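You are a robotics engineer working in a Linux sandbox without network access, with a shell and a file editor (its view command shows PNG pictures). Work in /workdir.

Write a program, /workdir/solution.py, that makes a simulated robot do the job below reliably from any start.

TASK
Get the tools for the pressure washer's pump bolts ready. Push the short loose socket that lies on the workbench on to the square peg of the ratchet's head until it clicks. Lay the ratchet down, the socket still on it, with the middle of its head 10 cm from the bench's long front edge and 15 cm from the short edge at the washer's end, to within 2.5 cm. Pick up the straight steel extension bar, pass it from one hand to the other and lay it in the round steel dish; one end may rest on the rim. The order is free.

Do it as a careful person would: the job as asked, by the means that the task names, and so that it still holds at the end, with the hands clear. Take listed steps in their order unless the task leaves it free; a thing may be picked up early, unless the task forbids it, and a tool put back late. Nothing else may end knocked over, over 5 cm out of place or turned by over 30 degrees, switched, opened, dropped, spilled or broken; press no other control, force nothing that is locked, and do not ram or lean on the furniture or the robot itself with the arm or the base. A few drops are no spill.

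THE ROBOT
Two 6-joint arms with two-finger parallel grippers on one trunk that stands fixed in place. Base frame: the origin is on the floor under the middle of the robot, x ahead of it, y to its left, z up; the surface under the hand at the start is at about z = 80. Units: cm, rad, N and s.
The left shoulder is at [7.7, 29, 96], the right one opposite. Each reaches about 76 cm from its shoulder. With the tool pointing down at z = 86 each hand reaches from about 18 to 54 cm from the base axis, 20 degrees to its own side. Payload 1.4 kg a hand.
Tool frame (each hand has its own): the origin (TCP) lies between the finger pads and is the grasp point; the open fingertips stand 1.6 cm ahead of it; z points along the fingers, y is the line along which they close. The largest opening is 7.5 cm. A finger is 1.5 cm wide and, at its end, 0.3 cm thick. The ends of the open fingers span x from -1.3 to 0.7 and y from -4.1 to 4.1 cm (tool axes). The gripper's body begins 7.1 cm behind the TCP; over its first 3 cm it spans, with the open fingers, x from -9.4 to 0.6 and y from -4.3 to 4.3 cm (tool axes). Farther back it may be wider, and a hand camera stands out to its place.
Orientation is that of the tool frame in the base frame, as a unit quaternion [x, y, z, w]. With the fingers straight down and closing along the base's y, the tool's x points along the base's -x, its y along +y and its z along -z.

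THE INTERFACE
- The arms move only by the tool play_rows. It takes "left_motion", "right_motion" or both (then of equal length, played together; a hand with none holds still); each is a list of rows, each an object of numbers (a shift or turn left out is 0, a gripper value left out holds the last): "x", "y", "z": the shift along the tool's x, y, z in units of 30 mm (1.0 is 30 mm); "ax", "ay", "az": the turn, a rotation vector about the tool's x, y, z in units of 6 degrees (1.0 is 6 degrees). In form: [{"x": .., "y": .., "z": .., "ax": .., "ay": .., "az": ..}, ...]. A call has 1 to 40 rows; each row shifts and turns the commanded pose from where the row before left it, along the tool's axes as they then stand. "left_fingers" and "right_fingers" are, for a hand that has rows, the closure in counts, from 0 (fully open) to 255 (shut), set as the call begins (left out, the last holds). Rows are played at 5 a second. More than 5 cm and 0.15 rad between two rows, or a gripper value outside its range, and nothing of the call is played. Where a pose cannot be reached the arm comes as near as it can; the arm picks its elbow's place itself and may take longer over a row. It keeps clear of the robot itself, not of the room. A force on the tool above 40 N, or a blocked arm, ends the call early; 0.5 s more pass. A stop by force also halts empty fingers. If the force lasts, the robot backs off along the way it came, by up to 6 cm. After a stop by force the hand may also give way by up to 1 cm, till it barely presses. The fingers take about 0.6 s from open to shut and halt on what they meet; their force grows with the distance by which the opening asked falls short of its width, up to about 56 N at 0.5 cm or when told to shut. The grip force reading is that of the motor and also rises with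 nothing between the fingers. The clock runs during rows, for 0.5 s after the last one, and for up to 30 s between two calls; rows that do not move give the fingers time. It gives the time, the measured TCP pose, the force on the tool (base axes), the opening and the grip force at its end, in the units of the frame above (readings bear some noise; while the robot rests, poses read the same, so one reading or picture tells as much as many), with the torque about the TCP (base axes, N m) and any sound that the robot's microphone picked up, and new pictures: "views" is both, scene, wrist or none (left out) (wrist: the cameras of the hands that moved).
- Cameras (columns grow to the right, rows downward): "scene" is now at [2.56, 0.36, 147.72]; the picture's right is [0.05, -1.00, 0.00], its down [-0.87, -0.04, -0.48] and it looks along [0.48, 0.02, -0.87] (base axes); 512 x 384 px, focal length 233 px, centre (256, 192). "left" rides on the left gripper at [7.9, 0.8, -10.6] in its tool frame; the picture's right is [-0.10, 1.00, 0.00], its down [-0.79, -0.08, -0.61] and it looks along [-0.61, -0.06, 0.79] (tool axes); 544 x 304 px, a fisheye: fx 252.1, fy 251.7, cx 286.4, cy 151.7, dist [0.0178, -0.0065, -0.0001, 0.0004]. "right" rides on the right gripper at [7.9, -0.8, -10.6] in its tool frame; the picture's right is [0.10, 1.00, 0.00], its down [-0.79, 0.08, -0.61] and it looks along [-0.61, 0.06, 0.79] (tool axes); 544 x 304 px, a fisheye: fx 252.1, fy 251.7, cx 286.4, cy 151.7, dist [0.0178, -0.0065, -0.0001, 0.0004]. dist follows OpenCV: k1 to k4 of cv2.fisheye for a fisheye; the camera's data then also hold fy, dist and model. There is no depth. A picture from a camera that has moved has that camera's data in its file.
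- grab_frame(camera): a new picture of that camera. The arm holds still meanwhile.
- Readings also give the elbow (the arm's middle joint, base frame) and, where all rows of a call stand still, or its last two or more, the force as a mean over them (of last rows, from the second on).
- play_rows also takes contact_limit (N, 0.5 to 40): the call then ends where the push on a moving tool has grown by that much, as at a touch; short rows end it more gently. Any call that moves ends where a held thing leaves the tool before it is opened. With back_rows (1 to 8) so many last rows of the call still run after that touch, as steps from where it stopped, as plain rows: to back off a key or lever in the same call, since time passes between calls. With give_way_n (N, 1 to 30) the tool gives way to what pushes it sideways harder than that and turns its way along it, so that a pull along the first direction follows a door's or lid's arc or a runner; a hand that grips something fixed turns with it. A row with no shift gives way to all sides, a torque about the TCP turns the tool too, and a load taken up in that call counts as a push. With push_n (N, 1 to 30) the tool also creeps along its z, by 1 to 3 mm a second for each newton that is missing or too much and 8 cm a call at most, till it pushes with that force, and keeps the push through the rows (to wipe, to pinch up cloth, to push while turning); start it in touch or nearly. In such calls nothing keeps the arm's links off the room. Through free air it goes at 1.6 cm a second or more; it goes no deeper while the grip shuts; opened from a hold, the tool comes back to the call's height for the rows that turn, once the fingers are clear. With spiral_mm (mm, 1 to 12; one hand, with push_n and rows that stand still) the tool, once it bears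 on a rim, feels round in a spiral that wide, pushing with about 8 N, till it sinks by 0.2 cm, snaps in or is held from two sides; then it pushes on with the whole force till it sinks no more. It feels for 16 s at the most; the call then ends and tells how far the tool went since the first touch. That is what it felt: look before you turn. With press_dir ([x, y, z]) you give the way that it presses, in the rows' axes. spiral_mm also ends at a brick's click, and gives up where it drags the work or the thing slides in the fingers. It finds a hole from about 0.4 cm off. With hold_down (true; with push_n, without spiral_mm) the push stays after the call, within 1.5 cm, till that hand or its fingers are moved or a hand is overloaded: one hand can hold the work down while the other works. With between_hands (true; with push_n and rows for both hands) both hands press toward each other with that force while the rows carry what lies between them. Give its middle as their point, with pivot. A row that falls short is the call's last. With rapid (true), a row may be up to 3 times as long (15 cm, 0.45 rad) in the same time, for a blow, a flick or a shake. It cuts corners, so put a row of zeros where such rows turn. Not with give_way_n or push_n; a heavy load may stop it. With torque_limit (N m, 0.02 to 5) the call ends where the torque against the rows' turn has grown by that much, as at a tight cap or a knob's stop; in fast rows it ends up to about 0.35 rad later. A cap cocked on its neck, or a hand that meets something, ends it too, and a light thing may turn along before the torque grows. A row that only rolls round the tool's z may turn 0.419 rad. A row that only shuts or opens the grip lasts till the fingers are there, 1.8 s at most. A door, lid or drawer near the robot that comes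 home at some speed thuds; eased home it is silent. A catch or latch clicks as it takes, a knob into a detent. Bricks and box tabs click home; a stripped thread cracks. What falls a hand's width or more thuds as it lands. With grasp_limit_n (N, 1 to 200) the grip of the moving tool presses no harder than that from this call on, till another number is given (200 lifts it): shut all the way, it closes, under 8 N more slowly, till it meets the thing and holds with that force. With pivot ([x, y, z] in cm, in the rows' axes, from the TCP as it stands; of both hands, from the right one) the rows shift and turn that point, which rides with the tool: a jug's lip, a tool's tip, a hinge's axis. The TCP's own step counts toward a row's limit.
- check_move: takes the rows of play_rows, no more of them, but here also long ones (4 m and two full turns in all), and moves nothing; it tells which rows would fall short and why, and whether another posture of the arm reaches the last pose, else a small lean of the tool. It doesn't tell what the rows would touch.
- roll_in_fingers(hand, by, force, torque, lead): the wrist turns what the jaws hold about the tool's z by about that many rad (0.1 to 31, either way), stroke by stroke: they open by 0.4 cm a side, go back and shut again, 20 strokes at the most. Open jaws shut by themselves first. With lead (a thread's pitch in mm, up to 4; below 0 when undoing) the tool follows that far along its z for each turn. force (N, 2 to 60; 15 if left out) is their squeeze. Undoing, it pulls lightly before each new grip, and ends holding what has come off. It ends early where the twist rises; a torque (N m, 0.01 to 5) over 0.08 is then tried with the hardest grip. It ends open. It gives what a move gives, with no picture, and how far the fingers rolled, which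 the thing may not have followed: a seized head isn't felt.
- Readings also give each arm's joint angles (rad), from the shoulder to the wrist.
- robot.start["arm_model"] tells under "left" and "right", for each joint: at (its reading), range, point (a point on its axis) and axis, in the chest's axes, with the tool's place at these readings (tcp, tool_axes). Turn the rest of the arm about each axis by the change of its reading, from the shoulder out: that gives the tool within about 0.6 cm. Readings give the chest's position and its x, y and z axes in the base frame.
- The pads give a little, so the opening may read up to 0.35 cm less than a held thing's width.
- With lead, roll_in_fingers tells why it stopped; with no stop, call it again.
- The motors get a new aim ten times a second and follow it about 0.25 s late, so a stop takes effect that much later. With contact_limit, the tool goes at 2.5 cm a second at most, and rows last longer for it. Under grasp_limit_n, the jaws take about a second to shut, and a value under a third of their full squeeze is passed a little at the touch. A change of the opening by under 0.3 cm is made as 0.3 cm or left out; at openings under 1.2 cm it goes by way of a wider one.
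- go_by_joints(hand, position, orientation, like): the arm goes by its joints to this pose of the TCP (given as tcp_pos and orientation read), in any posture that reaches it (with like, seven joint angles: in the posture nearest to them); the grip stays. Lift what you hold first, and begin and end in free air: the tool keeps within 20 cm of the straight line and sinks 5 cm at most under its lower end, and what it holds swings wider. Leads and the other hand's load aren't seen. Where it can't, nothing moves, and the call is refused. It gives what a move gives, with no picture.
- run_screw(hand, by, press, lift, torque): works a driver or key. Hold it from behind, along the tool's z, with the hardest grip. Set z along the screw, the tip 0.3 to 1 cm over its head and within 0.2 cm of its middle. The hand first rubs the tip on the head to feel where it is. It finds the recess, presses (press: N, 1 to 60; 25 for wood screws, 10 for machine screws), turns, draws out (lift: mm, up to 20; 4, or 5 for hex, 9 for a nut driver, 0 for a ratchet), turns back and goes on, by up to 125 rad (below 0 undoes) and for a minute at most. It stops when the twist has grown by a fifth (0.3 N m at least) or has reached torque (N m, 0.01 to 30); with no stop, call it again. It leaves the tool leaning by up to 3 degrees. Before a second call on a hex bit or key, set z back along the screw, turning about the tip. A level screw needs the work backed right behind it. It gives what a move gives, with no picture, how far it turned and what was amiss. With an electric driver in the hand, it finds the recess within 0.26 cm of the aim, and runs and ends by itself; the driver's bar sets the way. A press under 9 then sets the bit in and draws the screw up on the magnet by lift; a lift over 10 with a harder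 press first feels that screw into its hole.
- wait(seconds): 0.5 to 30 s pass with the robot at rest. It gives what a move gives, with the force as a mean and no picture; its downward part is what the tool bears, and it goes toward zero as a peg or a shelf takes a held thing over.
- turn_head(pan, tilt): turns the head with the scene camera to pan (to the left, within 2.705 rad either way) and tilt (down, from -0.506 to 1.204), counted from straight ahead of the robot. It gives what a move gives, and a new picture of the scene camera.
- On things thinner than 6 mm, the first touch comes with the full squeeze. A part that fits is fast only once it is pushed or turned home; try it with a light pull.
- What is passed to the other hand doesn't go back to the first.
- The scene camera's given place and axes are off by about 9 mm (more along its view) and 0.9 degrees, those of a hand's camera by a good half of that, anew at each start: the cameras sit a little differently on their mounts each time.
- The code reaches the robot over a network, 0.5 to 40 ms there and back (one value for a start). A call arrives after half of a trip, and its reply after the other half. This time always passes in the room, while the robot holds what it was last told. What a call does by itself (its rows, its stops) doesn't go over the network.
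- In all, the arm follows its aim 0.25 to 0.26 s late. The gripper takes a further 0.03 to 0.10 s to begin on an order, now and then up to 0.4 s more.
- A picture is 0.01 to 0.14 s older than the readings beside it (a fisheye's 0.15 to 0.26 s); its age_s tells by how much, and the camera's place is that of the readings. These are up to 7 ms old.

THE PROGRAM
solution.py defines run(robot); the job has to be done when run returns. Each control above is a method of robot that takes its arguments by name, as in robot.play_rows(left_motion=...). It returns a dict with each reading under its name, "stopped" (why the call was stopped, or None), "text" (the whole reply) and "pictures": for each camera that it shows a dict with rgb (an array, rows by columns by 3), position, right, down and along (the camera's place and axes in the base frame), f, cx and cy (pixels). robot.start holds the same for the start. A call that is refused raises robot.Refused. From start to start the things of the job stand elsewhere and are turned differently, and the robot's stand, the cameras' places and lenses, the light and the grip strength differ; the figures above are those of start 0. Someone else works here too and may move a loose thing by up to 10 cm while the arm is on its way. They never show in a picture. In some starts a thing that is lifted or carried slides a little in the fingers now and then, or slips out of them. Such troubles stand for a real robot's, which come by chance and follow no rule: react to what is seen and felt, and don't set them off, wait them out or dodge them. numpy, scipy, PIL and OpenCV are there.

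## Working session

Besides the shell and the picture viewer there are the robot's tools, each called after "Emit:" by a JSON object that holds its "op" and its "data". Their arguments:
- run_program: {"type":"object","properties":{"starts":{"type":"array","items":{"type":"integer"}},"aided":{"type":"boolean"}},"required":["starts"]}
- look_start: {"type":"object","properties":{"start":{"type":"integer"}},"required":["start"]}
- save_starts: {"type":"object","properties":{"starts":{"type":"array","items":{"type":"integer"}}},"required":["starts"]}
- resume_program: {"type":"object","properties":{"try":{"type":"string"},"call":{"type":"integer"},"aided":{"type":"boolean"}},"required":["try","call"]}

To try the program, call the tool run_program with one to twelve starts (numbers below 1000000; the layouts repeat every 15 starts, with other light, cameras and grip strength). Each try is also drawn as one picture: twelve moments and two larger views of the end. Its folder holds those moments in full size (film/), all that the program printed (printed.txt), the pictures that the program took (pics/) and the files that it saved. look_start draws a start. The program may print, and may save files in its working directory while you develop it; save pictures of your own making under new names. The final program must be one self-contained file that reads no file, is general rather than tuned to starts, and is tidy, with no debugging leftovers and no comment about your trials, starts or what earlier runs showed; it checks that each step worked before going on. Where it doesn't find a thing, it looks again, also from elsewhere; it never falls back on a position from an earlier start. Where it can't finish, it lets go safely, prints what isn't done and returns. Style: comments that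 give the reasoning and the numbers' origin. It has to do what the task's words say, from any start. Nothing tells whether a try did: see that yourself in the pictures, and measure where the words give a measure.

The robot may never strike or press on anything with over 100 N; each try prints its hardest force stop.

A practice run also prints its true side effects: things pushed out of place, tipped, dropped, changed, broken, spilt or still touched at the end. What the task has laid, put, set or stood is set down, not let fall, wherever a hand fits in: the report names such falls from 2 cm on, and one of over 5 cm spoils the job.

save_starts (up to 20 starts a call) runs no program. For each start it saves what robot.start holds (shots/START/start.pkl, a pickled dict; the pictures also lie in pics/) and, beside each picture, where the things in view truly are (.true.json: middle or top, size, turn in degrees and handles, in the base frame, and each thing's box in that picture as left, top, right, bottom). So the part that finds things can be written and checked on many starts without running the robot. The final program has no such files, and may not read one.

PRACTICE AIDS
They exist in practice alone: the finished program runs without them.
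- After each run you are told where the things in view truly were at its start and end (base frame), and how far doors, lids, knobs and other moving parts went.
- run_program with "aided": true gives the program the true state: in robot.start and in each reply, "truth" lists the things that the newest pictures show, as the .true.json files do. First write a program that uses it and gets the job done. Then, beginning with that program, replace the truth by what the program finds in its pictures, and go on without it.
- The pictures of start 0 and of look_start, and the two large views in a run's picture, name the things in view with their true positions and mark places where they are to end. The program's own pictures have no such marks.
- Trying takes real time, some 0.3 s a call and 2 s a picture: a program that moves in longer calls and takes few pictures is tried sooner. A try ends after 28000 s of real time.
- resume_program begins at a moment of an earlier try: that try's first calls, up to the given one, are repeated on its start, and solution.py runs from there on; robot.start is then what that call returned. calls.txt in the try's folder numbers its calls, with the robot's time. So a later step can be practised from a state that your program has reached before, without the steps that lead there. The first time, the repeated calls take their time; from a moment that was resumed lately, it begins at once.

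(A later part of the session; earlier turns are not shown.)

```bash
cd /workdir; for d in runs/038_*; do echo == $d; grep -E "still|stock|push|landed|RESULT|Setback|Trace|Error" $d/dev.txt | grep -v stock | cut -c1-190; grep -c "^#[0-9]* slide" $d/dev.txt; done
```

```text
== runs/038_start420
#17 still there dish 0.54 0.07
#17 still there ratchet 0.54 0.15
#17 still there extension bar 0.6 0.19
#17 still there socket 0.62 0.08
#54 landed -0.01 [35.61 -4.11 82.17] lag [ 0.01 -0.26 -0.31]
#74 push 10 0 0.16 [-2.2  0.1 11.5] [('ratc', [34.3, 3.5, 81.6], -77.0, 12), ('sock', [35.5, -4.5, 84.5], -71.0, 11)]
#83 landed -0.01 [35.75 -4.26 82.16] lag [-0.13 -0.26 -0.09]
#89 push 10 0 0.68 [-4.  -2.8 11.2] [('ratc', [34.3, 3.4, 81.6], -77.0, 12), ('sock', [35.6, -4.6, 84.0], -75.0, 13)]
#90 push 20 0 1.34 [-6.9 -5.1 20.5] [('ratc', [34.3, 3.4, 81.6], -77.0, 12), ('sock', [35.7, -4.5, 83.4], -75.0, 12)]
RESULT True
24
== runs/038_start421
#17 still there dish 0.5 0.08
#17 still there ratchet 0.49 0.18
#17 still there extension bar 0.57 0.19
#17 still there socket 0.59 0.08
#54 landed -0.0 [40.33  0.69 82.17] lag [-0.28  0.11  0.52]
#87 landed 0.02 [40.49  0.56 82.16] lag [-0.23  0.13  0.38]
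#98 push 10 0 0.79 [-7.2 -5.2 11.3] [('ratc', [39.3, 9.1, 81.6], -78.0, 13), ('sock', [40.4, 1.1, 83.9], -79.0, 13)]
#99 push 20 0 1.51 [-9.7 -7.4 18.9] [('ratc', [39.2, 9.1, 81.6], -78.0, 13), ('sock', [40.6, 1.1, 83.4], -78.0, 12)]
RESULT True
34
== runs/038_start422
#17 still there dish 0.56 0.15
#17 still there ratchet 0.54 0.03
#17 still there extension bar 0.58 0.34
#17 still there socket 0.62 0.09
#55 landed -0.04 [39.71 -5.1  82.17] lag [0.02 0.17 0.63]
#74 push 10 0 0.34 [-6.3 -4.3 10.7] [('ratc', [39.1, 3.8, 81.6], -77.0, 13), ('sock', [40.3, -4.2, 84.5], -68.0, 12)]
#82 landed 0.03 [39.84 -5.31 82.12] lag [-0.06  0.03 -0.07]
#114 landed -0.02 [40.02 -5.33 82.14] lag [-0.09 -0.16 -0.14]
#118 push 10 0 0.74 [-6.2 -4.  10.7] [('ratc', [39.3, 3.8, 81.6], -78.0, 13), ('sock', [40.5, -4.2, 83.9], -78.0, 14)]
#119 push 20 0 1.51 [-8.6 -6.6 20.3] [('ratc', [39.3, 3.8, 81.6], -77.0, 13), ('sock', [40.7, -4.2, 83.4], -78.0, 13)]
RESULT True
45
== runs/038_start423
#17 still there dish 0.45 0.32
#17 still there ratchet 0.48 0.07
#17 still there extension bar 0.35 0.27
#17 still there socket 0.34 0.14
#58 landed -0.01 [45.83 -8.16 82.17] lag [ 0.03  0.11 -0.  ]
#90 landed 0.01 [46.09 -8.44 82.17] lag [ 0.29 -0.01 -0.07]
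#122 landed 0.1 [46.17 -8.57 82.17] lag [ 0.22 -0.05 -0.06]
#154 landed 0.09 [46.19 -8.49 82.16] lag [-0.06 -0.1  -0.06]
#160 push 10 0 0.74 [-6.7 -3.9 11.9] [('ratc', [43.7, -0.7, 81.6], -78.0, 12), ('sock', [44.8, -8.7, 83.9], -78.0, 12)]
#161 push 20 0 1.33 [-8.9 -4.7 19.5] [('ratc', [43.6, -0.7, 81.6], -78.0, 12), ('sock', [45.0, -8.7, 83.4], -78.0, 12)]
RESULT True
77
== runs/038_start424
#17 still there dish 0.48 0.32
#17 still there ratchet 0.5 0.2
#17 still there extension bar 0.48 0.35
#17 still there socket 0.46 0.19
#54 landed -0.04 [40.6  -3.45 82.15] lag [-0.06 -0.15 -0.29]
#62 push 10 0 0.7 [-7.3 -3.5 10.2] [('ratc', [39.2, 4.2, 81.6], -78.0, 13), ('sock', [40.3, -3.8, 84.0], -76.0, 16)]
#63 push 20 0 0.97 [-10.1  -5.5  19.1] [('ratc', [39.2, 4.2, 81.6], -78.0, 13), ('sock', [40.4, -3.8, 83.8], -76.0, 16)]
#64 push 15 5 1.39 [-3.8 -1.5 16.8] [('ratc', [39.2, 4.2, 81.6], -78.0, 13), ('sock', [40.6, -3.7, 83.4], -78.0, 14)]
RESULT True
7
== runs/038_start425
#17 still there dish 0.53 0.09
#17 still there ratchet 0.52 0.11
#17 still there extension bar 0.49 0.39
#17 still there socket 0.65 0.21
#57 landed -0.0 [40.65 -7.68 82.15] lag [-0.16 -0.31 -0.24]
#62 push 10 0 0.67 [-3.5 -2.6 11.6] [('ratc', [38.8, -1.0, 81.6], -78.0, 12), ('sock', [40.0, -9.0, 84.0], -79.0, 13)]
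#63 push 20 0 1.34 [-8.9 -3.8 19.8] [('ratc', [38.8, -1.0, 81.6], -78.0, 11), ('sock', [40.2, -9.0, 83.4], -78.0, 13)]
RESULT True
4
== runs/038_start426
#17 still there dish 0.45 0.39
#17 still there ratchet 0.48 0.12
#17 still there extension bar 0.47 0.49
#17 still there socket 0.46 0.07
#49 landed -0.02 [35.53  2.16 82.16] lag [ 0.01 -0.06  0.  ]
#81 landed 0.02 [35.61  2.11 82.16] lag [0.2  0.05 0.06]
#97 push 10 0 0.16 [-2.1 -0.1 11. ] [('ratc', [34.4, 8.7, 81.6], -78.0, 13), ('sock', [35.5, 0.7, 84.5], -69.0, 12)]
#108 landed -0.02 [35.68  2.07 82.15] lag [ 0.23 -0.33 -0.58]
#111 push 10 0 0.66 [-3.1 -3.3 11.2] [('ratc', [34.4, 8.7, 81.6], -78.0, 13), ('sock', [35.6, 0.7, 84.0], -78.0, 14)]
#112 push 20 0 1.27 [-8.8 -6.3 19.5] [('ratc', [34.4, 8.7, 81.6], -78.0, 13), ('sock', [35.8, 0.7, 83.4], -78.0, 14)]
RESULT True
41
== runs/038_start427
#17 still there dish 0.52 0.06
#17 still there ratchet 0.45 0.06
#17 still there extension bar 0.58 0.08
#17 still there socket 0.57 0.09
#55 landed -0.03 [45.57 -3.19 82.16] lag [ 0.03 -0.08 -0.23]
#87 landed 0.01 [45.72 -3.42 82.15] lag [ 0.12 -0.17 -0.01]
#119 landed 0.04 [45.92 -3.47 82.17] lag [-0.07 -0.12 -0.15]
#152 landed -0.04 [46.   -3.59 82.16] lag [-0.    0.33  0.72]
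#167 push 10 0 0.66 [-8.2 -4.6 12.1] [('ratc', [44.2, 3.9, 81.6], -78.0, 13), ('sock', [45.4, -4.1, 83.9], -78.0, 13)]
#168 push 20 0 1.37 [-10.5  -6.5  19.5] [('ratc', [44.2, 4.0, 81.6], -77.0, 13), ('sock', [45.6, -4.0, 83.4], -77.0, 13)]
RESULT True
86
```

```bash
cd /workdir; ls; cat dev/go.sh; cat dev/build.sh; wc -l src/*.py; cat solution.py
```

```text
dev
old
pics
runs
shots
solution.py
src
start0
#!/bin/bash
# go.sh [code [run call]] : writes the dev solution.py
/workdir/dev/build.sh
if [ -n "$2" ]; then R="('$2',$3)"; else R=None; fi
cat > /workdir/solution.py <<F
import sys; sys.path.insert(0,'/workdir/dev')
from wrap import *
def run(robot): go(robot,'''${1:-job.do()}''',$R)
F
#!/bin/bash
cat /workdir/src/[a-z]_*.py > /workdir/dev/sol.py
  186 src/a_geometry.py
  369 src/b_survey.py
  298 src/c_things.py
  199 src/d_motion.py
  316 src/e_handling.py
  440 src/f_job.py
 1808 total
import sys; sys.path.insert(0,'/workdir/dev')
from wrap import *
def run(robot): go(robot,'''import faults,wrap; faults.twisted(job,[7,-7,9,-9,5,-5,8,-8][wrap.start_id()-420])''',None)
```

```bash
cd /workdir; cat src/f_job.py
```

```text
# ---------------------------------------------------------------- socket and ratchet

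class RatchetWork(Handler):
    """The left hand holds the ratchet down on the bench, the right hand brings the socket."""

    # Where the socket is led on the peg's top, one spot after the other (in the head's axes).
    # They spread most along y, the line of sight, where the pictures tell least.
    SEEK = [(0, 0.04), (0, -0.06), (0, 0.16), (0.09, 0.05), (-0.09, 0.05), (0, 0.28), (0, -0.18)]

    def head(self):
        return HEAD.resting(self.load("left"))

    def note_head(self, head):
        self.held["left"] = RATCHET, self.arms["left"].pose.inverse() @ HEAD.carrier(head)

    def socket_at(self, head, foot, twist=0.0):
        """The right tool's pose with the socket's foot at this point of the head, square to the peg."""
        return head @ Pose(foot, about(UP, 90 + twist)) @ self.held["right"][1].inverse()

    def take_socket(self, turned):
        """Takes it by its upper half, which leaves its foot free. Its square hole is hidden, and
        is first taken to stand square to the bench, else `turned` from that (degrees)."""
        def grips(place):
            return [(Pose(place.p + 2.45 * UP, slanted(self.bench.frame.R @ level(yaw + turned), slant)), 4.0)
                    for yaw in (0, 90, -90) for slant in range(0, 36, 4)]

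        self.take("right", SOCKET, grips, ease=0.1)
        view = self.body.look("right")
        # The flat pads set it straight one way; the other way it stands as it stood.
        foot = view.tool.local([*view.tool.at(self.held["right"][1].p)[:2], BENCH_Z]) * [1, 0, 1]
        self.held["right"] = SOCKET, Pose(foot, axes_from(view.tool.R[2] * [1, 0, 1], [0, 1, 0]))
        self.sight_socket(view)

    def sight_socket(self, view):
        """Notes where the socket sits between the pads, as it may have slid."""
        seen, score = fit_socket(view, view.tool @ self.held["right"][1])
        note("socket in hand", self.held["right"][1].p, (view.tool.inverse() @ seen).p, score)
        if score > 0.5:
            self.held["right"] = SOCKET, view.tool.inverse() @ seen

    def hold_socket_aside(self):
        """It waits just over the bench, out of the left hand's way."""
        attitude = Pose(np.zeros(3), self.load("right").R)
        for goal in self.free_goals("right", attitude, self.bench.place(7, 40), 2.5):
            return self.carry("right", goal)
        raise Setback("there is no room for the socket to wait")

    def take_ratchet(self):
        """Takes it by the neck, far enough from the peg for the other gripper to pass. The tool
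        is tilted much as the ratchet lies, so that the pads meet the neck's flats."""
        def grips(place):
            neck = place.at([NECK_TO_PEG - 8.3, 0, NECK_HEIGHT])
            return [(over_bench(neck, slanted(about(UP, askew) @ place.R[:, 0], 37, tilt), gap, 0.15), gap)
                    for askew, gap in ((0, 2.8), (15, 3.4), (-15, 3.4)) for tilt in (14, 22, 30, 5, -5)]

        self.take("left", RATCHET, grips)
        # It rolls back by some 5 degrees as the fingers take it up.
        self.note_head(HEAD.resting(self.load("left"), HEAD.ROLL - 5))

    def hold_head_ready(self):
        """Presses the ratchet on the bench, which then backs the push, where both hands work
        with ease. The peg leans toward the robot, as the right wrist can hardly point straight down."""
        axes = self.bench.frame.R @ about(UP, -78)
        attitude = HEAD.carrier(HEAD.resting(Pose(-NECK_TO_PEG * axes[:, 0], axes), 12))
        for goal in self.free_goals("left", attitude, self.bench.place(8, 31), 3.0):
            head = HEAD.resting(goal @ self.held["left"][1])
            if min(self.arms["left"].ease(goal), self.arms["right"].ease(self.socket_at(head, [0, 0, 3]))) > 0.2:
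                self.carry("left", goal)
                return self.set_down("left", goal, 2.2)
        raise Setback("there is no room to work on the ratchet")

    def find_head(self):
        """Measures the head in two pictures from the hand that holds the socket."""
        body, head, views = self.body, self.head(), []
        self.lift("right", 3.0)
        for spot, yaw, pitch in (([2, 0, 6], 35, 15), ([1.5, 0, 6.5], 12, 8)):
            axes = lean("right", yaw, pitch)
            tool = body.within_reach("right", Pose(head.p - axes @ spot, axes))
            views.append(body.look("right", tool, pace=1.5))
        # Pressed on the bench the ratchet lies level, and the left hand's pads set its heading.
        # It may have lain flat on its back instead of rolled, so that is tried too.
        along = about(UP, heading(facing(self.arms["left"].pose)))
        roll = np.degrees(np.arcsin(head.R[2, 1]))
        fits = [HEAD.fit(Pose([*head.p[:2], BENCH_Z + HEAD.HEIGHT], along @ about([1, 0, 0], start)),
                         views, [0.1, 0.1, 0, 3, 0], 1.2) for start in (roll, 3.0)]
        found, score = max(fits, key=lambda fit: fit[1])
        note("head", head.p, roll, [(f.p, round(s, 2), round(np.degrees(np.arcsin(f.R[2, 1])), 1)) for f, s in fits],
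             heading(found.R[:, 0]), truth("ratchet"))
        if score < 0.85:    # of 2, half for the edges and half for the screws
            raise Setback("the ratchet's head is not where the left hand should hold it")
        self.note_head(found)
        return found

    def land_socket(self, head, twist):
        """Sets the socket lightly on the peg's top. Gives the head as seen from there, and where
        the socket's foot is commanded to be, in the axes of the head as it was before."""
        body, arm, top = self.body, self.arms["right"], HEAD.PEG_TOP
        hover = self.socket_at(head, [*self.SEEK[0], top + 0.6], twist)
        body.move("right", hover.shifted(head.R[:, 2]), hover, pace=0.8)
        body.settle("right", hover, tries=2)
        view = body.photograph("right")
        self.sight_socket(view)
        frame, _ = HEAD.follow(head, view)
        lag = (arm.pose_at(arm.aim) @ self.held["right"][1]).p - self.load("right").p
        command = np.minimum(lag @ frame.R, [np.inf, np.inf, 0]) + [*self.SEEK[0], top - 1.1]
        view = body.photograph("right", self.socket_at(frame, command, twist), pace=0.3, touching=True)
        # The touch tells the peg's height better than the pictures do. The head is moved along
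        # the line of sight, so as to stay where it is seen.
        rise = np.clip(frame.local(self.load("right").p)[2] - top, -0.15, 0.8)
        sight = frame.p - view.pose.p
        note("landed", rise, frame.p, "lag", lag @ frame.R)
        return frame, frame.shifted(sight * rise / (sight @ frame.R[:, 2])), command + 0.3 * UP, view

    def seek_hole(self, head, twist):
        """Slides the socket over the peg's top, by what the camera sees, till it drops in.
        Gives the head's pose then, or None.

        The hole catches only within half a millimetre, finer than the arm can be placed. So the
        command is drawn aside step by step, like a leash. Twisting to and fro meanwhile keeps the
        socket from sticking and jumping, and takes its square through the peg's."""
        body, arm, spots, before = self.body, self.arms["right"], list(self.SEEK), None
        frame, head, command, view = self.land_socket(head, twist)
        for _ in range(24):
            head, dark = HEAD.follow(head, view)
            foot = head.local(self.load("right").p)
            note("slide", command, "foot", foot, "dark", dark, "to", spots[0], "F", arm.force, truth("socket")[:1])
            dropped = foot[2] < HEAD.PEG_TOP - 0.17
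            caught = np.linalg.norm(command[:2] - foot[:2]) > 1.3     # 4 N have not moved it
            if dropped or caught:
                return head if np.linalg.norm(foot[:2]) < 0.5 else None
            if np.linalg.norm(spots[0] - foot[:2]) < 0.06:
                spots.pop(0)
                if not spots:
                    break
            miss = spots[0] - foot[:2]
            stuck = before is None or np.linalg.norm(foot - before) < 0.04
            command[:2] += unit(miss) * min(3 * np.linalg.norm(miss), 0.35 if stuck else 0.2)
            command[2] += np.clip(0.08 * (arm.force @ head.R[:, 2] - 3), -0.2, 0.2)   # 3 N slide best
            before = foot
            wiggle = [self.socket_at(frame, command, twist + by) for by in (6, -6, 6, -6, 0)]
            view = body.photograph("right", *wiggle, pace=4.5, touching=True)
        return None

    def push_home(self, head):
        """Pushes along the peg, harder as long as the socket is well on it. True at the click.
        A socket that went on a little askew binds, so the later pushes twist it to and fro."""
        body, arm, in_hand = self.body, self.arms["right"], self.held["right"][1]
        body.heard = ""
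        body.press("right", arm.pose.shifted(-1.0 * head.R[:, 2]))
        way = (-in_hand.R[:, 2]).tolist()
        for force, twist in ((10, 0), (20, 0), (15, 5), (20, 5), (25, 7), (30, 7)):
            if twist:
                socket = arm.pose_at(arm.aim) @ in_hand
                wiggle = [socket @ Pose(np.zeros(3), about(UP, by * twist)) @ in_hand.inverse()
                          for by in (1, -1, 1, -1, 0)]
                body.press("right", *wiggle, pace=0.8, push_n=force, press_dir=way)
            else:
                body.rest("right", 15, push_n=force, press_dir=way)
            # Under 10 N the arm's give alone reads as 0.3 to 0.4 cm.
            sunk = HEAD.PEG_TOP - head.local(self.load("right").p)[2]
            note("push", force, twist, sunk, arm.force, truth("socket", "ratchet"))
            if "snap" in body.heard or sunk < 0.5:
                break
        body.rest("right", 20, push_n=1, press_dir=way)
        arm.aim = arm.q
        return "snap" in body.heard

    def fit_socket_on(self, turned):
        """True if the socket has clicked on. Both hands still hold."""
        self.take_socket(turned)
        self.hold_socket_aside()
        self.take_ratchet()
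        self.hold_head_ready()
        for twist in (0, 0, -9, 9):     # with the wiggle, as far as the grippers let each other
            head = self.seek_hole(self.find_head(), twist)
            if head and self.push_home(head):
                return True
        return False

    def lay_ratchet(self):
        """The handle points at the bench's corner: only so is all of it on the bench."""
        lying = Pose(BENCH_Z * UP, self.bench.frame.R @ about(UP, -60))
        self.arms["left"].absorb_lag()
        self.lay("left", lying.shifted(self.way_to_place(lying)) @ self.held["left"][1].inverse())

    def way_to_place(self, ratchet):
        """From the middle of the head to where the task wants it."""
        return (self.bench.place(10, 15) - HEAD.resting(ratchet).at(HEAD.MIDDLE)) * [1, 1, 0]

    def ratchet_in_place(self):
        """Of the task's 2.5 cm, one is left for the error of the measurement."""
        way = self.way_to_place(self.locate("left", RATCHET))
        note("laid", way, truth("socket", "ratchet"))
        return np.linalg.norm(way) < 1.5


# ---------------------------------------------------------------- extension bar

class BarWork(Handler):
    """The dish stands on the right arm's side, so the left hand takes the bar and passes it on."""

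    def take_bar(self, hand):
        """Takes it by the half nearer to the shoulder. Where the reach is short the hand comes
        flatter and askew, and the shutting fingers swing the light bar into line."""
        shoulder = self.arms[hand].points[0]

        def grips(place):
            along = place.R[:, 0] * np.sign(place.R[:, 0] @ (place.p - shoulder))
            point = place.p - 4.4 * along + BAR_AXIS * UP
            outward = np.sign(np.cross(along, point - shoulder)[2])
            angles = [(slant, askew) for slant in range(25, 56, 5) for askew in range(0, 36, 5)]
            for slant, askew in sorted(angles, key=lambda a: a[1] + 0.5 * abs(a[0] - 31)):
                gap = 2.8 + askew / 25
                yield over_bench(point, slanted(about(UP, outward * askew) @ along, slant), gap, 0.1), gap

        self.take(hand, BAR, grips, bearing=0.6)
        note("bar grip: slant", angle_between(self.arms[hand].pose.R[:, 2], -UP), heading(facing(self.arms[hand].pose)), self.held[hand][1].inverse().p)

    def fetch_bar(self):
        """Gets the bar into the left hand; if it lies too far, the right one first lays it nearer."""
        try:
            self.take_bar("left")
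        except OutOfReach:
            self.park("left")
            self.take_bar("right")
            self.put_down("right", self.bench.place(9, 34))
            self.park("right")
            self.take_bar("left")

    def pivot(self, hand):
        """The point of the held bar's axis that lies between the pads."""
        bar = self.load(hand)
        return bar.at([bar.local(self.arms[hand].pose.p)[0], 0, BAR_AXIS])

    def note_slide(self, hand):
        """The head's camera shows how far the bar stands out, as it may have slid."""
        bar, pivot = self.load(hand), self.pivot(hand)
        free = free_length(self.body.overview(), pivot, bar.R[:, 0])
        slide = bar.local(pivot)[0] + free - BAR_LENGTH / 2
        note("bar slide", hand, free, slide)
        if abs(slide) < 3.5:    # else something hides the bar's end
            self.held[hand] = BAR, self.held[hand][1] @ Pose([slide, 0, 0])

    def note_tip(self, hand, view):
        """The right hand's camera faces the bar's near end, and so shows if it has tipped."""
        tool, bar, pivot = self.arms[hand].pose, self.load(hand), self.pivot(hand)
        end = bar.at([np.copysign(BAR_LENGTH / 2, bar.local(view.pose.p)[0]), 0, BAR_AXIS])
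        tip, score = fit_bar_end(view, pivot, end, tool.R[:, 1])
        note("bar tip", hand, tip, score, truth("ext"))
        if score > 0.5:
            tipped = Pose(pivot, about(tool.R[:, 1], tip)) @ bar.shifted(-pivot)
            self.held[hand] = BAR, tool.inverse() @ tipped

    def receiving(self, left):
        """The right tool's grip on the plain shaft of the bar that the left one holds from this
        pose. Their wide bodies stay apart if the tools are 6.4 cm and 88 degrees from each other."""
        bar, way = left @ self.held["left"][1], facing(left)
        slant = max(50, angle_between(left.R[:, 2], way) - 2)
        axes = axes_from(np.cross(way, left.R[:, 1]), left.R[:, 1]) @ slanted(level(180), slant)
        return Pose(bar.at([max(2.0, bar.local(left.p)[0] + 6.4), 0, BAR_AXIS]), axes)

    def offer_bar(self):
        """Holds the bar out along the bench, as low as both hands have room for."""
        way = -self.bench.frame.R[:, 1]
        axes = about(way, 10) @ about(UP, heading(way))     # leant, to spare the wrists
        for height in np.arange(6, 14, 1.5):
            for depth, width in ((8, 32), (8, 36), (5, 32), (5, 36), (11, 28), (5, 28)):
                left = Pose(self.bench.place(depth, width, height), axes) @ self.held["left"][1].inverse()
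                if all(self.room(hand, tool, 4.5, BAR) > 3 and self.height(hand, tool) > 1
                       and self.arms[hand].ease(tool) > 0.2
                       for hand, tool in (("left", left), ("right", self.receiving(left)))):
                    note("offer", depth, width, height)
                    self.lift("left", 2.5)
                    return self.body.move("left", *self.over("left", left), pace=1.2)
        raise Setback("there is no room to pass the bar")

    def pass_bar(self):
        body, left, right = self.body, self.arms["left"], self.arms["right"]
        self.offer_bar()
        for _ in range(3):
            self.note_slide("left")
            grip = self.receiving(left.pose)
            self.note_tip("left", body.look("right", *self.over("right", grip.shifted(-6 * grip.R[:, 2]))))
            lacking = -self.height("right", self.receiving(left.pose))
            if lacking > 0:
                self.lift("left", lacking + 1.5)
            grip = self.receiving(left.pose)
            body.fingers("right", 4.5, rows=2)
            body.move("right", grip, pace=1.0)
            body.settle("right", grip)
            body.fingers("right", 0, rows=6)
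            note("both", right.gap, left.gap, right.force, left.force, self.load("left").local(right.pose.p), truth("ext"))
            if self.holds("right", BAR):
                self.held["right"] = BAR, grip.inverse() @ self.load("left") @ Pose(np.zeros(3), about(UP, 180))
                return self.let_go("left", 4.5, backward=1.0)
            self.let_go("right", 4.5, backward=1.0)
            self.park("right")
        raise Setback("the right hand keeps missing the bar")

    def lay_bar(self):
        """The bar is longer than the dish's floor. It goes in as it will rest, its far end on the
        floor and its near end on the rim, and without pressing, which would tip the light dish.
        If it hangs so in the fingers that the camera would meet the bench, it goes in steeper."""
        self.note_slide("right")
        self.note_tip("right", self.body.look("right"))
        arm, dish = self.arms["right"], self.locate("right", DISH)
        self.note_tip("right", self.body.survey.views[-1])
        slope = np.degrees(np.arctan2(DISH_HEIGHT - DISH_FLOOR, DISH_RADIUS + BAR_TIP_IN_DISH))

        def goal_for(yaw, steeper):
            axes = about(UP, yaw) @ about([0, 1, 0], slope + steeper)
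            tip = dish.p + BAR_TIP_IN_DISH * level(yaw) + (DISH_FLOOR + BAR_AXIS) * UP
            return Pose(tip - axes @ [BAR_LENGTH / 2, 0, BAR_AXIS], axes) @ self.held["right"][1].inverse()

        yaw = 0.5 * heading(dish.p - arm.points[0])
        goal, gap = self.choose("right", DISH, [(goal_for(yaw + by, steeper), 2.4) for steeper in (0, 7, 14, 21)
                                                for by in (0, 20, -20, 40, -40, 70)])
        note("dish goal", goal.p, arm.ease(goal), (goal @ self.held["right"][1]).R[:, 0])
        self.body.move("right", self.raised("right", goal), pace=1.5)
        self.set_down("right", goal, 0.4)
        note(truth("ext", "steel"))
        self.let_go("right", gap)

    def bar_lies_in_dish(self):
        dish = self.locate("right", DISH)
        score = bar_in_dish(self.body.survey.views[-1], dish)
        note("in dish", score, truth("ext", "steel"))
        self.park("right")
        return score > 0.35


# ---------------------------------------------------------------- the job

class Job(RatchetWork, BarWork):
    # Shifts of the cameras' stations, so that each new round looks from elsewhere.
    SHIFTS = np.array([(0, 0, 0), (3, 5, 0), (1, -5, -1)], float)

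    def __init__(self, robot):
        super().__init__(Body(robot))
        self.socket_on = self.ratchet_laid = self.bar_passed = self.bar_laid = False
        self.misfits = 0    # grips with which the socket did not go on

    def get_bearings(self, round_):
        self.body.calibrate(self.SHIFTS[round_])
        self.take_stock(self.body.survey.views, (DISH, RATCHET, BAR, SOCKET))

    def still_there(self, view, shape):
        """From the head a thing scores half of what it does from close by; bare wood scores 0."""
        if shape not in self.places:
            return False
        pose, score = self.finder([view], shape).refine(shape, self.places[shape])
        note("still there", shape.name, score, np.linalg.norm(pose.p - self.places[shape].p))
        return score > 0.25 and np.linalg.norm(pose.p - self.places[shape].p) < 2.5

    def look_round(self, round_):
        """Looks for the things anew after a setback, and if the head finds one of them gone."""
        body, shift = self.body, self.SHIFTS[round_ % len(self.SHIFTS)]
        loose = [DISH, RATCHET] + [BAR] * (not self.bar_laid) + [SOCKET] * (not self.socket_on)
        for hand in HANDS:
            self.park(hand)
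        overview = body.overview()
        if round_ or not all(self.still_there(overview, shape) for shape in loose):
            views = [view for hand in HANDS for view in body.tour(hand, body.CALIBRATION[::2], shift, body.look)]
            self.take_stock(views + [body.overview()], loose)

    def ready_ratchet(self, round_):
        self.ratchet_laid = False
        self.look_round(round_)
        if not self.socket_on:
            # Each grip covers 30 of the square's 90 degrees.
            self.socket_on = self.fit_socket_on(turned=30 if self.misfits >= 2 else 0)
            if not self.socket_on:
                self.misfits += 1
                raise Setback("the socket does not go on to the peg")
            self.let_go("right", 3.5, backward=1.0)
            self.park("right")
            self.lay_ratchet()
        elif not self.ratchet_in_place():
            self.take_ratchet()
            self.lay_ratchet()
        else:
            self.ratchet_laid = True
            return
        self.ratchet_laid = self.ratchet_in_place()
        if not self.ratchet_laid:
            raise Setback("the ratchet lies off its place")

    def ready_bar(self, round_):
        self.look_round(round_)
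        if not self.bar_passed:
            self.fetch_bar()
            self.pass_bar()
            self.bar_passed = True
            self.park("left")
        elif BAR in self.places:
            self.take_bar("right")      # once passed, it does not go back to the left hand
            self.lift("right", 2.5)
        if "right" in self.held:
            self.lay_bar()
        self.bar_laid = self.bar_lies_in_dish()
        if not self.bar_laid:
            raise Setback("the bar is not to be seen in the dish")

    def clear_hands(self):
        """The right hand goes first, as it may be holding the socket over the ratchet."""
        for hand in ("right", "left"):
            for _ in range(3):
                if self.survives(self.clear_hand, hand):
                    break

    def survives(self, step, *arguments):
        try:
            step(*arguments)
            return True
        except (Setback, self.body.robot.Refused) as trouble:
            print(f"Setback: {trouble}.")
            return False

    def attempt(self, step, rounds):
        for round_ in range(rounds):
            if self.survives(step, round_):
                return True
            self.clear_hands()
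        return False

    def do(self):
        if self.attempt(self.get_bearings, len(self.SHIFTS)):
            self.attempt(self.ready_ratchet, 6)
            self.attempt(self.ready_bar, 5)
            if self.ratchet_laid:       # someone may have moved it since
                self.attempt(self.ready_ratchet, 3)
            self.clear_hands()
        parts = {"push the socket on to the ratchet": self.socket_on,
                 "lay the ratchet in its place": self.ratchet_laid,
                 "pass the extension bar from hand to hand": self.bar_passed,
                 "lay the extension bar in the dish": self.bar_laid}
        undone = [part for part, done in parts.items() if not done]
        print("Not done: " + "; ".join(undone) + "." if undone else "The job is done.")
```

```bash
cd /workdir; dev/go.sh; cat dev/wrap.py; cat src/e_handling.py
```

```text
import sys, os, re, pickle, time, traceback, numpy as np
np.set_printoptions(precision=2,suppress=True,linewidth=220)
def load_log(d):
    out=[]
    with open('/workdir/runs/'+d+'/log.pkl','rb') as f:
        while True:
            try: out.append(pickle.load(f))
            except (EOFError,pickle.UnpicklingError): return out
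class Diverged(BaseException): pass
def differs(a,b):
    if isinstance(a,dict): return set(a)!=set(b) or any(differs(a[k],b[k]) for k in a)
    if isinstance(a,list): return len(a)!=len(b) or any(differs(x,y) for x,y in zip(a,b))
    if isinstance(a,float): return abs(a-b)>0.03
    return a!=b
class Log:
    """logs calls; replays the first `upto` calls of an earlier log"""
    class Refused(Exception): pass
    def __init__(s,robot,past=None,upto=0,strict=True):
        s.r=robot; s.past=past; s.upto=upto; s.n=0; s.truth={}; s.strict=strict
        s.start=past[0][2] if past else robot.start
        if robot: s.Refused=robot.Refused
        s.f=open('log.pkl','wb') if robot else None; s.put(('start',{},s.start)); s.up(s.start)
    def put(s,x):
        if s.f: pickle.dump(x,s.f); s.f.flush()
    def up(s,r):
        for t in r.get('truth',[]): s.truth[t['name']]=t
    def __getattr__(s,name):
        def call(**k):
            s.n+=1
            if s.n<=s.upto and s.n<len(s.past):
                n0,k0,out=s.past[s.n]
                if n0!=name or differs(k,k0):
                    print('DIVERGED at',s.n)
                    if s.strict or n0!=name: raise Diverged()
                k=k0
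            elif s.r is None: raise Diverged()
            else: out=getattr(s.r,name)(**k)
            s.put((name,k,out)); s.up(out)
            ex=' | '.join(l for l in out.get('text','').split('\n') if l and not l.startswith(('left_','right_','clock','chest','head pan','left joints','right joints')))
            if ex: print(f'   [#{s.n} {name}] {ex}')
            return out
        return call
def start_id():
    m=re.search(r'start(\d+)',os.getcwd()); return int(m.group(1)) if m else None
ROBOT=[None]
def note(*a):
    r=ROBOT[0]; print(f'#{r.n}',*[round(float(x),2) if isinstance(x,(float,np.floating)) else x for x in a])
def truth(*names):
    T=ROBOT[0].truth; return [(n[:4],T[n]['centre'],T[n]['yaw'],T[n]['tilt']) for n in T if any(n.startswith(x) for x in names)]
def wrapped(main,robot,resume=None,strict=True):
    import sol; sol.note=note; sol.truth=truth
    real=sys.stdout; sys.stdout=open('dev.txt','w',buffering=1); t=time.time()
    try:
        ROBOT[0]=Log(robot,load_log(resume[0]),resume[1],strict) if resume else Log(robot)
        main(ROBOT[0])
    except (Exception,Diverged):
        traceback.print_exc(file=sys.stdout); print(traceback.format_exc()[-400:],file=real)
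    finally:
        print('calls',ROBOT[0].n,'real time',round(time.time()-t),'cpu',round(time.process_time())); sys.stdout=real
def offline(main,run,upto=10**6,strict=True):
    import sol; sol.note=note; sol.truth=truth
    ROBOT[0]=Log(None,load_log(run),upto,strict)
    try: return main(ROBOT[0])
    except Diverged: print('end of replay at',ROBOT[0].n)

# ---- checkpoints
def _shape(name):
    import sol; return next(v for v in vars(sol).values() if isinstance(v,sol.Shape) and v.name==name)
def _prep():
    import sol; sol.note=note; sol.truth=truth
    sol.Shape.__reduce__=lambda s:(_shape,(s.name,))
    def gs(v):
        d=dict(v.__dict__); d['softened']={}
        d['grains']={k:(g[0].astype(np.float16),g[1].astype(np.uint8),g[2]) for k,g in v.grains.items()}
        return d
    def ss(v,d):
        d['grains']={k:(g[0].astype(np.float32),g[1].astype(np.float32),g[2]) for k,g in d['grains'].items()}
        v.__dict__.update(d)
    sol.View.__getstate__=gs; sol.View.__setstate__=ss
def save(job,name):
    import gzip
    r=job.body.robot; job.body.robot=None
    with gzip.open(f'ck_{r.n}_{name}.pkl','wb',1) as f: pickle.dump((job,r.n,r.truth),f)
    job.body.robot=r
def restore(run,call):
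    import gzip,glob
    _prep()
    with gzip.open(sorted(glob.glob(f'/workdir/runs/{run}/ck_{call}_*.pkl'))[0],'rb') as f: return pickle.load(f)
STEPS=('fit_socket_on','take_ratchet','find_head','lay_ratchet','fetch_bar','pass_bar','lay_bar','look_round','clear_hands')
def marked():
    import sol
    for name in STEPS:
        if hasattr(sol.Job,name):
            def w(self,*a,_f=getattr(sol.Job,name),_n=name,**k):
                note('>>>',_n,'t',self.body.reply['clock'])
                if self.body.robot.r is not None: save(self,_n)
                return _f(self,*a,**k)
            setattr(sol.Job,name,w)
def go(robot,code='job.do()',resume=None):
    import sol
    _prep(); marked()
    real=sys.stdout; sys.stdout=open('dev.txt','w',buffering=1); t=time.time()
    try:
        R=ROBOT[0]=Log(robot)
        if resume:
            job,R.n,R.truth=restore(*resume); job.body.robot=R
        else: job=sol.Job(R)
        exec(code,{**vars(sol),'job':job})
    except Exception:
        traceback.print_exc(file=sys.stdout); print(traceback.format_exc()[-400:],file=real)
    finally:
        print('calls',ROBOT[0].n,'real time',round(time.time()-t),'cpu',round(time.process_time())); sys.stdout=real


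# ---------------------------------------------------------------- handling things

FREE_DEPTH = 27.0       # behind this the bench is taken up by the washer, its bolts and a spanner
SAFE_HEIGHT = 7.5       # well over the tallest loose thing, the socket on the ratchet (4.9 cm)


class OutOfReach(Setback):
    """None of the poses that would serve suits this hand."""


def gripper(gap):
    """Balls (x, y, z, radius) that stand for a gripper in its own frame, after the robot's
    description: its camera, its body's corners and its fingers."""
    paired = [(-8.4, 3.3, -8.1, 1), (-0.4, 3.3, -8.1, 1), (-8.4, 3.3, -14, 1),
              (-1.5, gap / 2 + 0.6, -2.5, 1), (0, gap / 2 + 0.15, 1.0, 0.6)]
    return np.array([(7.9, 0, -10.6, 4.5)]
                    + [(x, side * y, z, r) for x, y, z, r in paired for side in (-1, 1)])


def over_bench(point, axes, gap, margin):
    """The tool's pose with its z through the point and its lowest fingertip `margin` over the bench."""
    corners = np.array([[x, side * (gap / 2 + 0.3), 1.6] for x in (-0.6, 0.6) for side in (-1, 1)])
    height = BENCH_Z + margin - (corners @ axes.T)[:, 2].min()
    return Pose(point + (height - point[2]) / axes[2, 2] * axes[:, 2], axes)


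def facing(tool):
    """The level direction between a tool's pads, away from its camera."""
    return unit(np.cross(tool.R[:, 1], UP))


class Handler:
    """Finds, takes, carries and leaves things, keeping clear of the rest."""

    def __init__(self, body):
        self.body, self.arms, self.held = body, body.arms, body.held
        self.places = {}    # shape -> where it was last seen lying

    @property
    def bench(self):
        return self.body.survey.bench

    def load(self, hand):
        """Where the thing in this hand is."""
        return self.arms[hand].pose @ self.held[hand][1]

    def others(self, *shapes):
        """(shape, pose) of all things but these, whether they lie or are held."""
        held = [(shape, self.load(hand)) for hand, (shape, _) in self.held.items()]
        return [(shape, pose) for shape, pose in [*self.places.items(), *held] if shape not in shapes]

    # -------------------------------------------------------- keeping clear

    def bulk(self, hand, tool, gap):
        """Centres and radii of balls for the gripper at this pose, and for its load's underside."""
        balls = gripper(gap)
        if hand in self.held:
            shape, in_hand = self.held[hand]
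            balls = np.r_[balls, np.insert(in_hand.at(shape.filling), 3, 0.3, axis=1)]
        return tool.at(balls[:, :3]), balls[:, 3]

    def room(self, hand, tool, gap, aim=None):
        """How far gripper and load keep from the washer and from all things but the one aimed at.
        Below zero also where the camera, which hangs low on a slanted tool, meets the bench."""
        centres, radii = self.bulk(hand, tool, gap)
        on_bench = self.bench.frame.local(centres)
        if np.linalg.norm(np.maximum(on_bench[0] * [-1, 1, 1], 0)) < radii[0]:
            return -1.0
        least = (FREE_DEPTH - on_bench[:, 0] - radii)[:len(gripper(gap))].min()
        for shape, pose in self.others(aim, *self.held.get(hand, ())[:1]):
            offsets = pose.local(centres)[:, None] - shape.filling
            offsets[..., 2] = np.maximum(offsets[..., 2] - shape.top, 0)
            least = min(least, (np.linalg.norm(offsets, axis=-1).min(1) - radii).min())
        return least

    def height(self, hand, tool):
        """How far the lowest part of gripper and load is over the bench."""
        centres, radii = self.bulk(hand, tool, FULL_GAP)
        return (centres[:, 2] - radii).min() - BENCH_Z

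    def raised(self, hand, tool):
        return tool.shifted(max(0, SAFE_HEIGHT - self.height(hand, tool)) * UP)

    def over(self, hand, goal):
        """Goals that take the hand up, across all loose things, wherever they are, and down to this one."""
        return [self.body.within_reach(hand, self.raised(hand, pose))
                for pose in (self.arms[hand].pose, goal)
                if self.height(hand, pose) < SAFE_HEIGHT - 1] + [goal]

    def park(self, hand):
        if np.linalg.norm(self.arms[hand].pose.p - self.body.parking(hand).p) > 4:
            self.body.move(hand, *self.over(hand, self.body.parking(hand)), pace=3.0)

    def permitted(self, hand, tool):
        """The robot's own body lies low and near, so later corrections that way are allowed for."""
        return self.body.permitted(hand, tool.shifted(4 * UP), tool.shifted([-1.0, 0, -1.2]))

    def choose(self, hand, aim, choices, ease=0.2):
        """The first of these (tool pose, gap) that the arm has with ease and with half a
        centimetre of room, or else the least strained."""
        arm = self.arms[hand]

        def merit(tool, gap):
            room = self.room(hand, tool, gap, aim)
            return min(1, room / 0.5, arm.ease(tool, tool.shifted(4 * UP)) / ease) if room > 0 else 0

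        for value, (tool, gap) in sorted(((merit(*c), c) for c in choices), key=lambda r: -r[0]):
            if value > 0 and self.permitted(hand, tool):
                return tool, gap
        raise OutOfReach(f"the {hand} hand cannot get at the {aim.name}")

    # -------------------------------------------------------- looking

    def finder(self, views, shape, hands=()):
        """Looks for this shape with the other things, and these hands, blanked."""
        hulls = [pose.at(other.hull) for other, pose in self.others(shape)]
        for hand in hands:
            centres, radii = self.bulk(hand, self.arms[hand].pose, self.arms[hand].gap)
            hulls.append(np.concatenate([centres + radii[:, None] * way
                                         for way in np.r_[np.eye(3), -np.eye(3)]]))
        return Finder(views, self.bench, hulls)

    def working_area(self):
        """Cells of the bench's free half within 66 cm of a shoulder: no grip reaches farther."""
        away = [np.linalg.norm((COARSE.points - arm.points[0])[..., :2], axis=-1)
                for arm in self.arms.values()]
        depth = self.bench.frame.local(COARSE.points)[..., 0]
        return self.bench.covers(COARSE.points, 0.0) & (depth < FREE_DEPTH) & (np.min(away, 0) < 66)

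    def take_stock(self, views, shapes):
        """Finds these things. The larger must come first, as the smaller fit into their parts."""
        self.places.clear()
        for shape in shapes:
            pose, score = self.finder(views, shape).search(shape, self.working_area())
            note("stock", shape.name, pose.p, heading(pose.R[:, 0]), score)
            if score > shape.least:
                self.places[shape] = pose

    def vantage(self, hand, point, distance):
        """A pose from which the point is seen from above, just clear of the fingertips."""
        arm = self.arms[hand]
        way = level(0.7 * heading(point - arm.points[0]))
        for slant in (10, 20, 30, 40):
            axes = slanted(way, slant)
            tool = self.raised(hand, Pose(point - axes @ [3.7 - 0.4 * distance, 0, distance], axes))
            lacking = max(0, 1.5 - self.room(hand, tool, arm.gap))
            if not lacking and arm.ease(tool) > 0.2:
                break
        return self.body.within_reach(hand, tool.shifted(-lacking * self.bench.frame.R[:, 0]))

    def locate(self, hand, shape):
        """Looks at a thing from close by. One that has been moved, by 10 cm at most, is
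        followed; if it is not seen, the hand looks again from farther off."""
        distance = 5 + shape.radius
        for _ in range(4):
            if shape not in self.places or distance > 20 + shape.radius:
                break
            last = self.places[shape].p
            view = self.body.look(hand, *self.over(hand, self.vantage(hand, last, distance)))
            near = np.linalg.norm(COARSE.points - last, axis=-1) < 13
            pose, score = self.finder([view], shape, [OTHER[hand]]).search(shape, near & self.working_area())
            note("locate", shape.name, pose.p, heading(pose.R[:, 0]), score, truth(shape.name))
            if score < shape.least:
                distance += 8
                continue
            self.places[shape], distance = pose, 5 + shape.radius
            if np.linalg.norm(pose.p - last) < 2.5:
                return pose
        raise Setback(f"the {shape.name} is not to be seen")

    # -------------------------------------------------------- taking

    def holds(self, hand, shape):
        """The pads give, so the opening reads up to 0.35 cm under the width; beside the
        spot aimed at, handle and bar are up to 0.6 cm thicker."""
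        return -0.4 < self.arms[hand].gap - shape.width < 0.7

    def take(self, hand, shape, grips, ease=0.2, bearing=0.0):
        """Takes a thing by the best of grips(its pose). With `bearing` (cm) the fingertips
        bear on the bench while they shut."""
        for _ in range(3):
            grip, gap = self.choose(hand, shape, grips(self.locate(hand, shape)), ease)
            grip = self.last_look(hand, shape, grip)
            if grip and self.grasp(hand, shape, grip, gap, bearing):
                return
        raise Setback(f"the {hand} hand keeps missing the {shape.name}")

    def last_look(self, hand, shape, grip):
        """The grip as corrected from just above it; None if the thing is no longer there."""
        place = self.places[shape]
        # From under 8 cm the camera would see the bench at too flat an angle.
        rise = max(3.0, BENCH_Z + 8 - grip.at(self.arms[hand].camera.p)[2])
        while rise < SAFE_HEIGHT and self.room(hand, grip.shifted(rise * UP), FULL_GAP, shape) < 1:
            rise += 1
        view = self.body.look(hand, *self.over(hand, grip.shifted(rise * UP)))
        # A long thing is seen along its length, so only its place across is well measured.
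        seen, score = self.finder([view], shape).refine(shape, place, lengthwise=not shape.turns)
        shift = place.R @ ((place.local(grip.p) - seen.local(grip.p)) * [not shape.turns, 1, 0])
        note("last look", shape.name, "rise", rise, "shift", shift, score, truth(shape.name))
        if score < 0.7 * shape.least or np.linalg.norm(shift) > 1.5:
            return None
        self.places[shape] = place.shifted(shift)
        return grip.shifted(shift)

    def grasp(self, hand, shape, grip, gap, bearing):
        body, arm = self.body, self.arms[hand]
        body.fingers(hand, gap, rows=2)
        body.move(hand, grip.shifted(0.5 * UP), pace=1.0)
        body.settle(hand, grip)
        if bearing:
            body.press(hand, arm.pose_at(arm.aim).shifted(-bearing * UP))
        body.fingers(hand, 0, rows=6)
        note("grasped", arm.gap, arm.pose.p - grip.p, truth(shape.name))
        if not self.holds(hand, shape):
            self.let_go(hand, gap)
            return False
        # The pads have drawn the gripped spot to their middle and a long thing into line.
        # From here on a thing's x runs the way the tool faces.
        place, tool, way = self.places.pop(shape), arm.pose, facing(arm.pose)
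        along = place.local(tool.p)[0] * shape.turns
        spot = place.at([along, 0, 0])
        spot -= np.cross(UP, way) * tool.local(spot + shape.height * UP)[1]
        middle = spot - way * along * np.sign(way @ place.R[:, 0])
        if bearing:     # the bench has set the tool's height, whatever the pressed arm reads
            middle[2] += tool.p[2] - grip.p[2]
        self.held[hand] = shape, tool.inverse() @ Pose(middle, about(UP, heading(way)))
        return True

    # -------------------------------------------------------- carrying and leaving

    def lift(self, hand, by):
        """A load stretches the soft arm before it leaves the bench, so the rise is checked."""
        arm = self.arms[hand]
        goal = arm.pose.shifted(by * UP)
        self.body.press(hand, goal, pace=1.0)
        self.body.settle(hand, goal, tolerance=0.6, tries=3)
        arm.absorb_lag()

    def carry(self, hand, goal):
        """Brings a load over the goal, no higher than the things on the way call for:
        from so low a slip does no harm."""
        arm = self.arms[hand]
        for rise in (1.5, 3.0, 4.5, 6.0, 7.5):
            start, end = arm.pose.shifted(rise * UP), goal.shifted(rise * UP)
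            step = start.step_to(end)
            if all(self.room(hand, start.nudged(share * step), arm.gap) > 0.7
                   for share in np.linspace(0, 1, 15)):
                break
        note("carry", hand, "rise", rise)
        self.lift(hand, rise)
        self.body.move(hand, end, pace=1.0)

    def free_goals(self, hand, attitude, wish, margin):
        """Tool poses that leave the load on the bench, lying as `attitude` does about the
        origin, with this much room; those nearest to the wished spot first."""
        arm, (shape, in_hand) = self.arms[hand], self.held[hand]
        spots = [self.bench.place(depth, width)
                 for depth in np.arange(5, 20, 1.5) for width in np.arange(13, 60, 1.5)]
        for spot in sorted(spots, key=lambda spot: np.linalg.norm((spot - wish) * [1.5, 1, 0])):
            place = attitude.shifted(spot)
            goal = place @ in_hand.inverse()
            if (self.bench.covers(place.at(shape.filling), 0.5).all()
                    and self.room(hand, goal, arm.gap + 1.5) > margin
                    and arm.ease(goal, goal.shifted(3 * UP)) > 0.1):
                yield goal

    def set_down(self, hand, goal, sink):
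        """Lowers the tool to the goal, and its command `sink` cm on, so that the load is borne."""
        arm = self.arms[hand]
        self.body.move(hand, goal.shifted(1.0 * UP), pace=1.0)
        self.body.settle(hand, goal.shifted(1.0 * UP), tolerance=0.3, tries=2)
        # Unloaded, the soft arm also creeps outward; each stage takes back what the last one added.
        for drop in (1.0 + sink / 2, sink / 2):
            aside = (goal.p - arm.pose.p) * [1, 1, 0]
            self.body.press(hand, arm.pose_at(arm.aim).shifted(aside - drop * UP))
        note("set down", hand, arm.pose.p - goal.p, arm.force)

    def let_go(self, hand, gap, backward=0.0):
        """Opens just enough, draws the fingers up along their pads (and `backward` too, away
        from the other hand), and only then opens fully."""
        body, arm = self.body, self.arms[hand]
        self.held.pop(hand, None)
        body.fingers(hand, gap, rows=5)
        arm.absorb_lag()
        start = arm.pose
        away = unit(np.cross(facing(start), start.R[:, 1]) - backward * start.R[:, 2])
        body.move(hand, start.shifted(2 * away), body.within_reach(hand, start.shifted(5 * away)),
                  pace=1.0)
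        body.fingers(hand, FULL_GAP, rows=2)

    def lay(self, hand, goal):
        """Carries the load to the goal and leaves it there."""
        self.carry(hand, goal)
        self.set_down(hand, goal, 1.0)
        shape, place = self.held[hand][0], self.load(hand)
        self.places[shape] = Pose([*place.p[:2], BENCH_Z], about(UP, heading(place.R[:, 0])))
        self.let_go(hand, shape.width + 1.7)

    def put_down(self, hand, wish):
        """Leaves the load on a free spot, facing into the bench or along it, whichever is less
        of a turn; where there is none, straight below."""
        arm = self.arms[hand]
        attitudes = [Pose(np.zeros(3), self.bench.frame.R @ about(UP, -SIDE[hand] * yaw)) for yaw in (0, 78)]
        attitudes.sort(key=lambda attitude: angle_between(attitude.R[:, 0], facing(arm.pose)))
        goals = (goal for attitude in attitudes for goal in self.free_goals(hand, attitude, wish, 3.0)
                 if self.permitted(hand, goal))
        self.lay(hand, next(goals, arm.pose.shifted(-self.height(hand, arm.pose) * UP)))

    def clear_hand(self, hand):
        if hand in self.held:
            self.put_down(hand, self.load(hand).p + 6 * SIDE[hand] * self.bench.frame.R[:, 1])
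        elif self.arms[hand].gap < FULL_GAP - 0.2:
            self.let_go(hand, min(FULL_GAP, self.arms[hand].gap + 1.7))
        self.park(hand)
```

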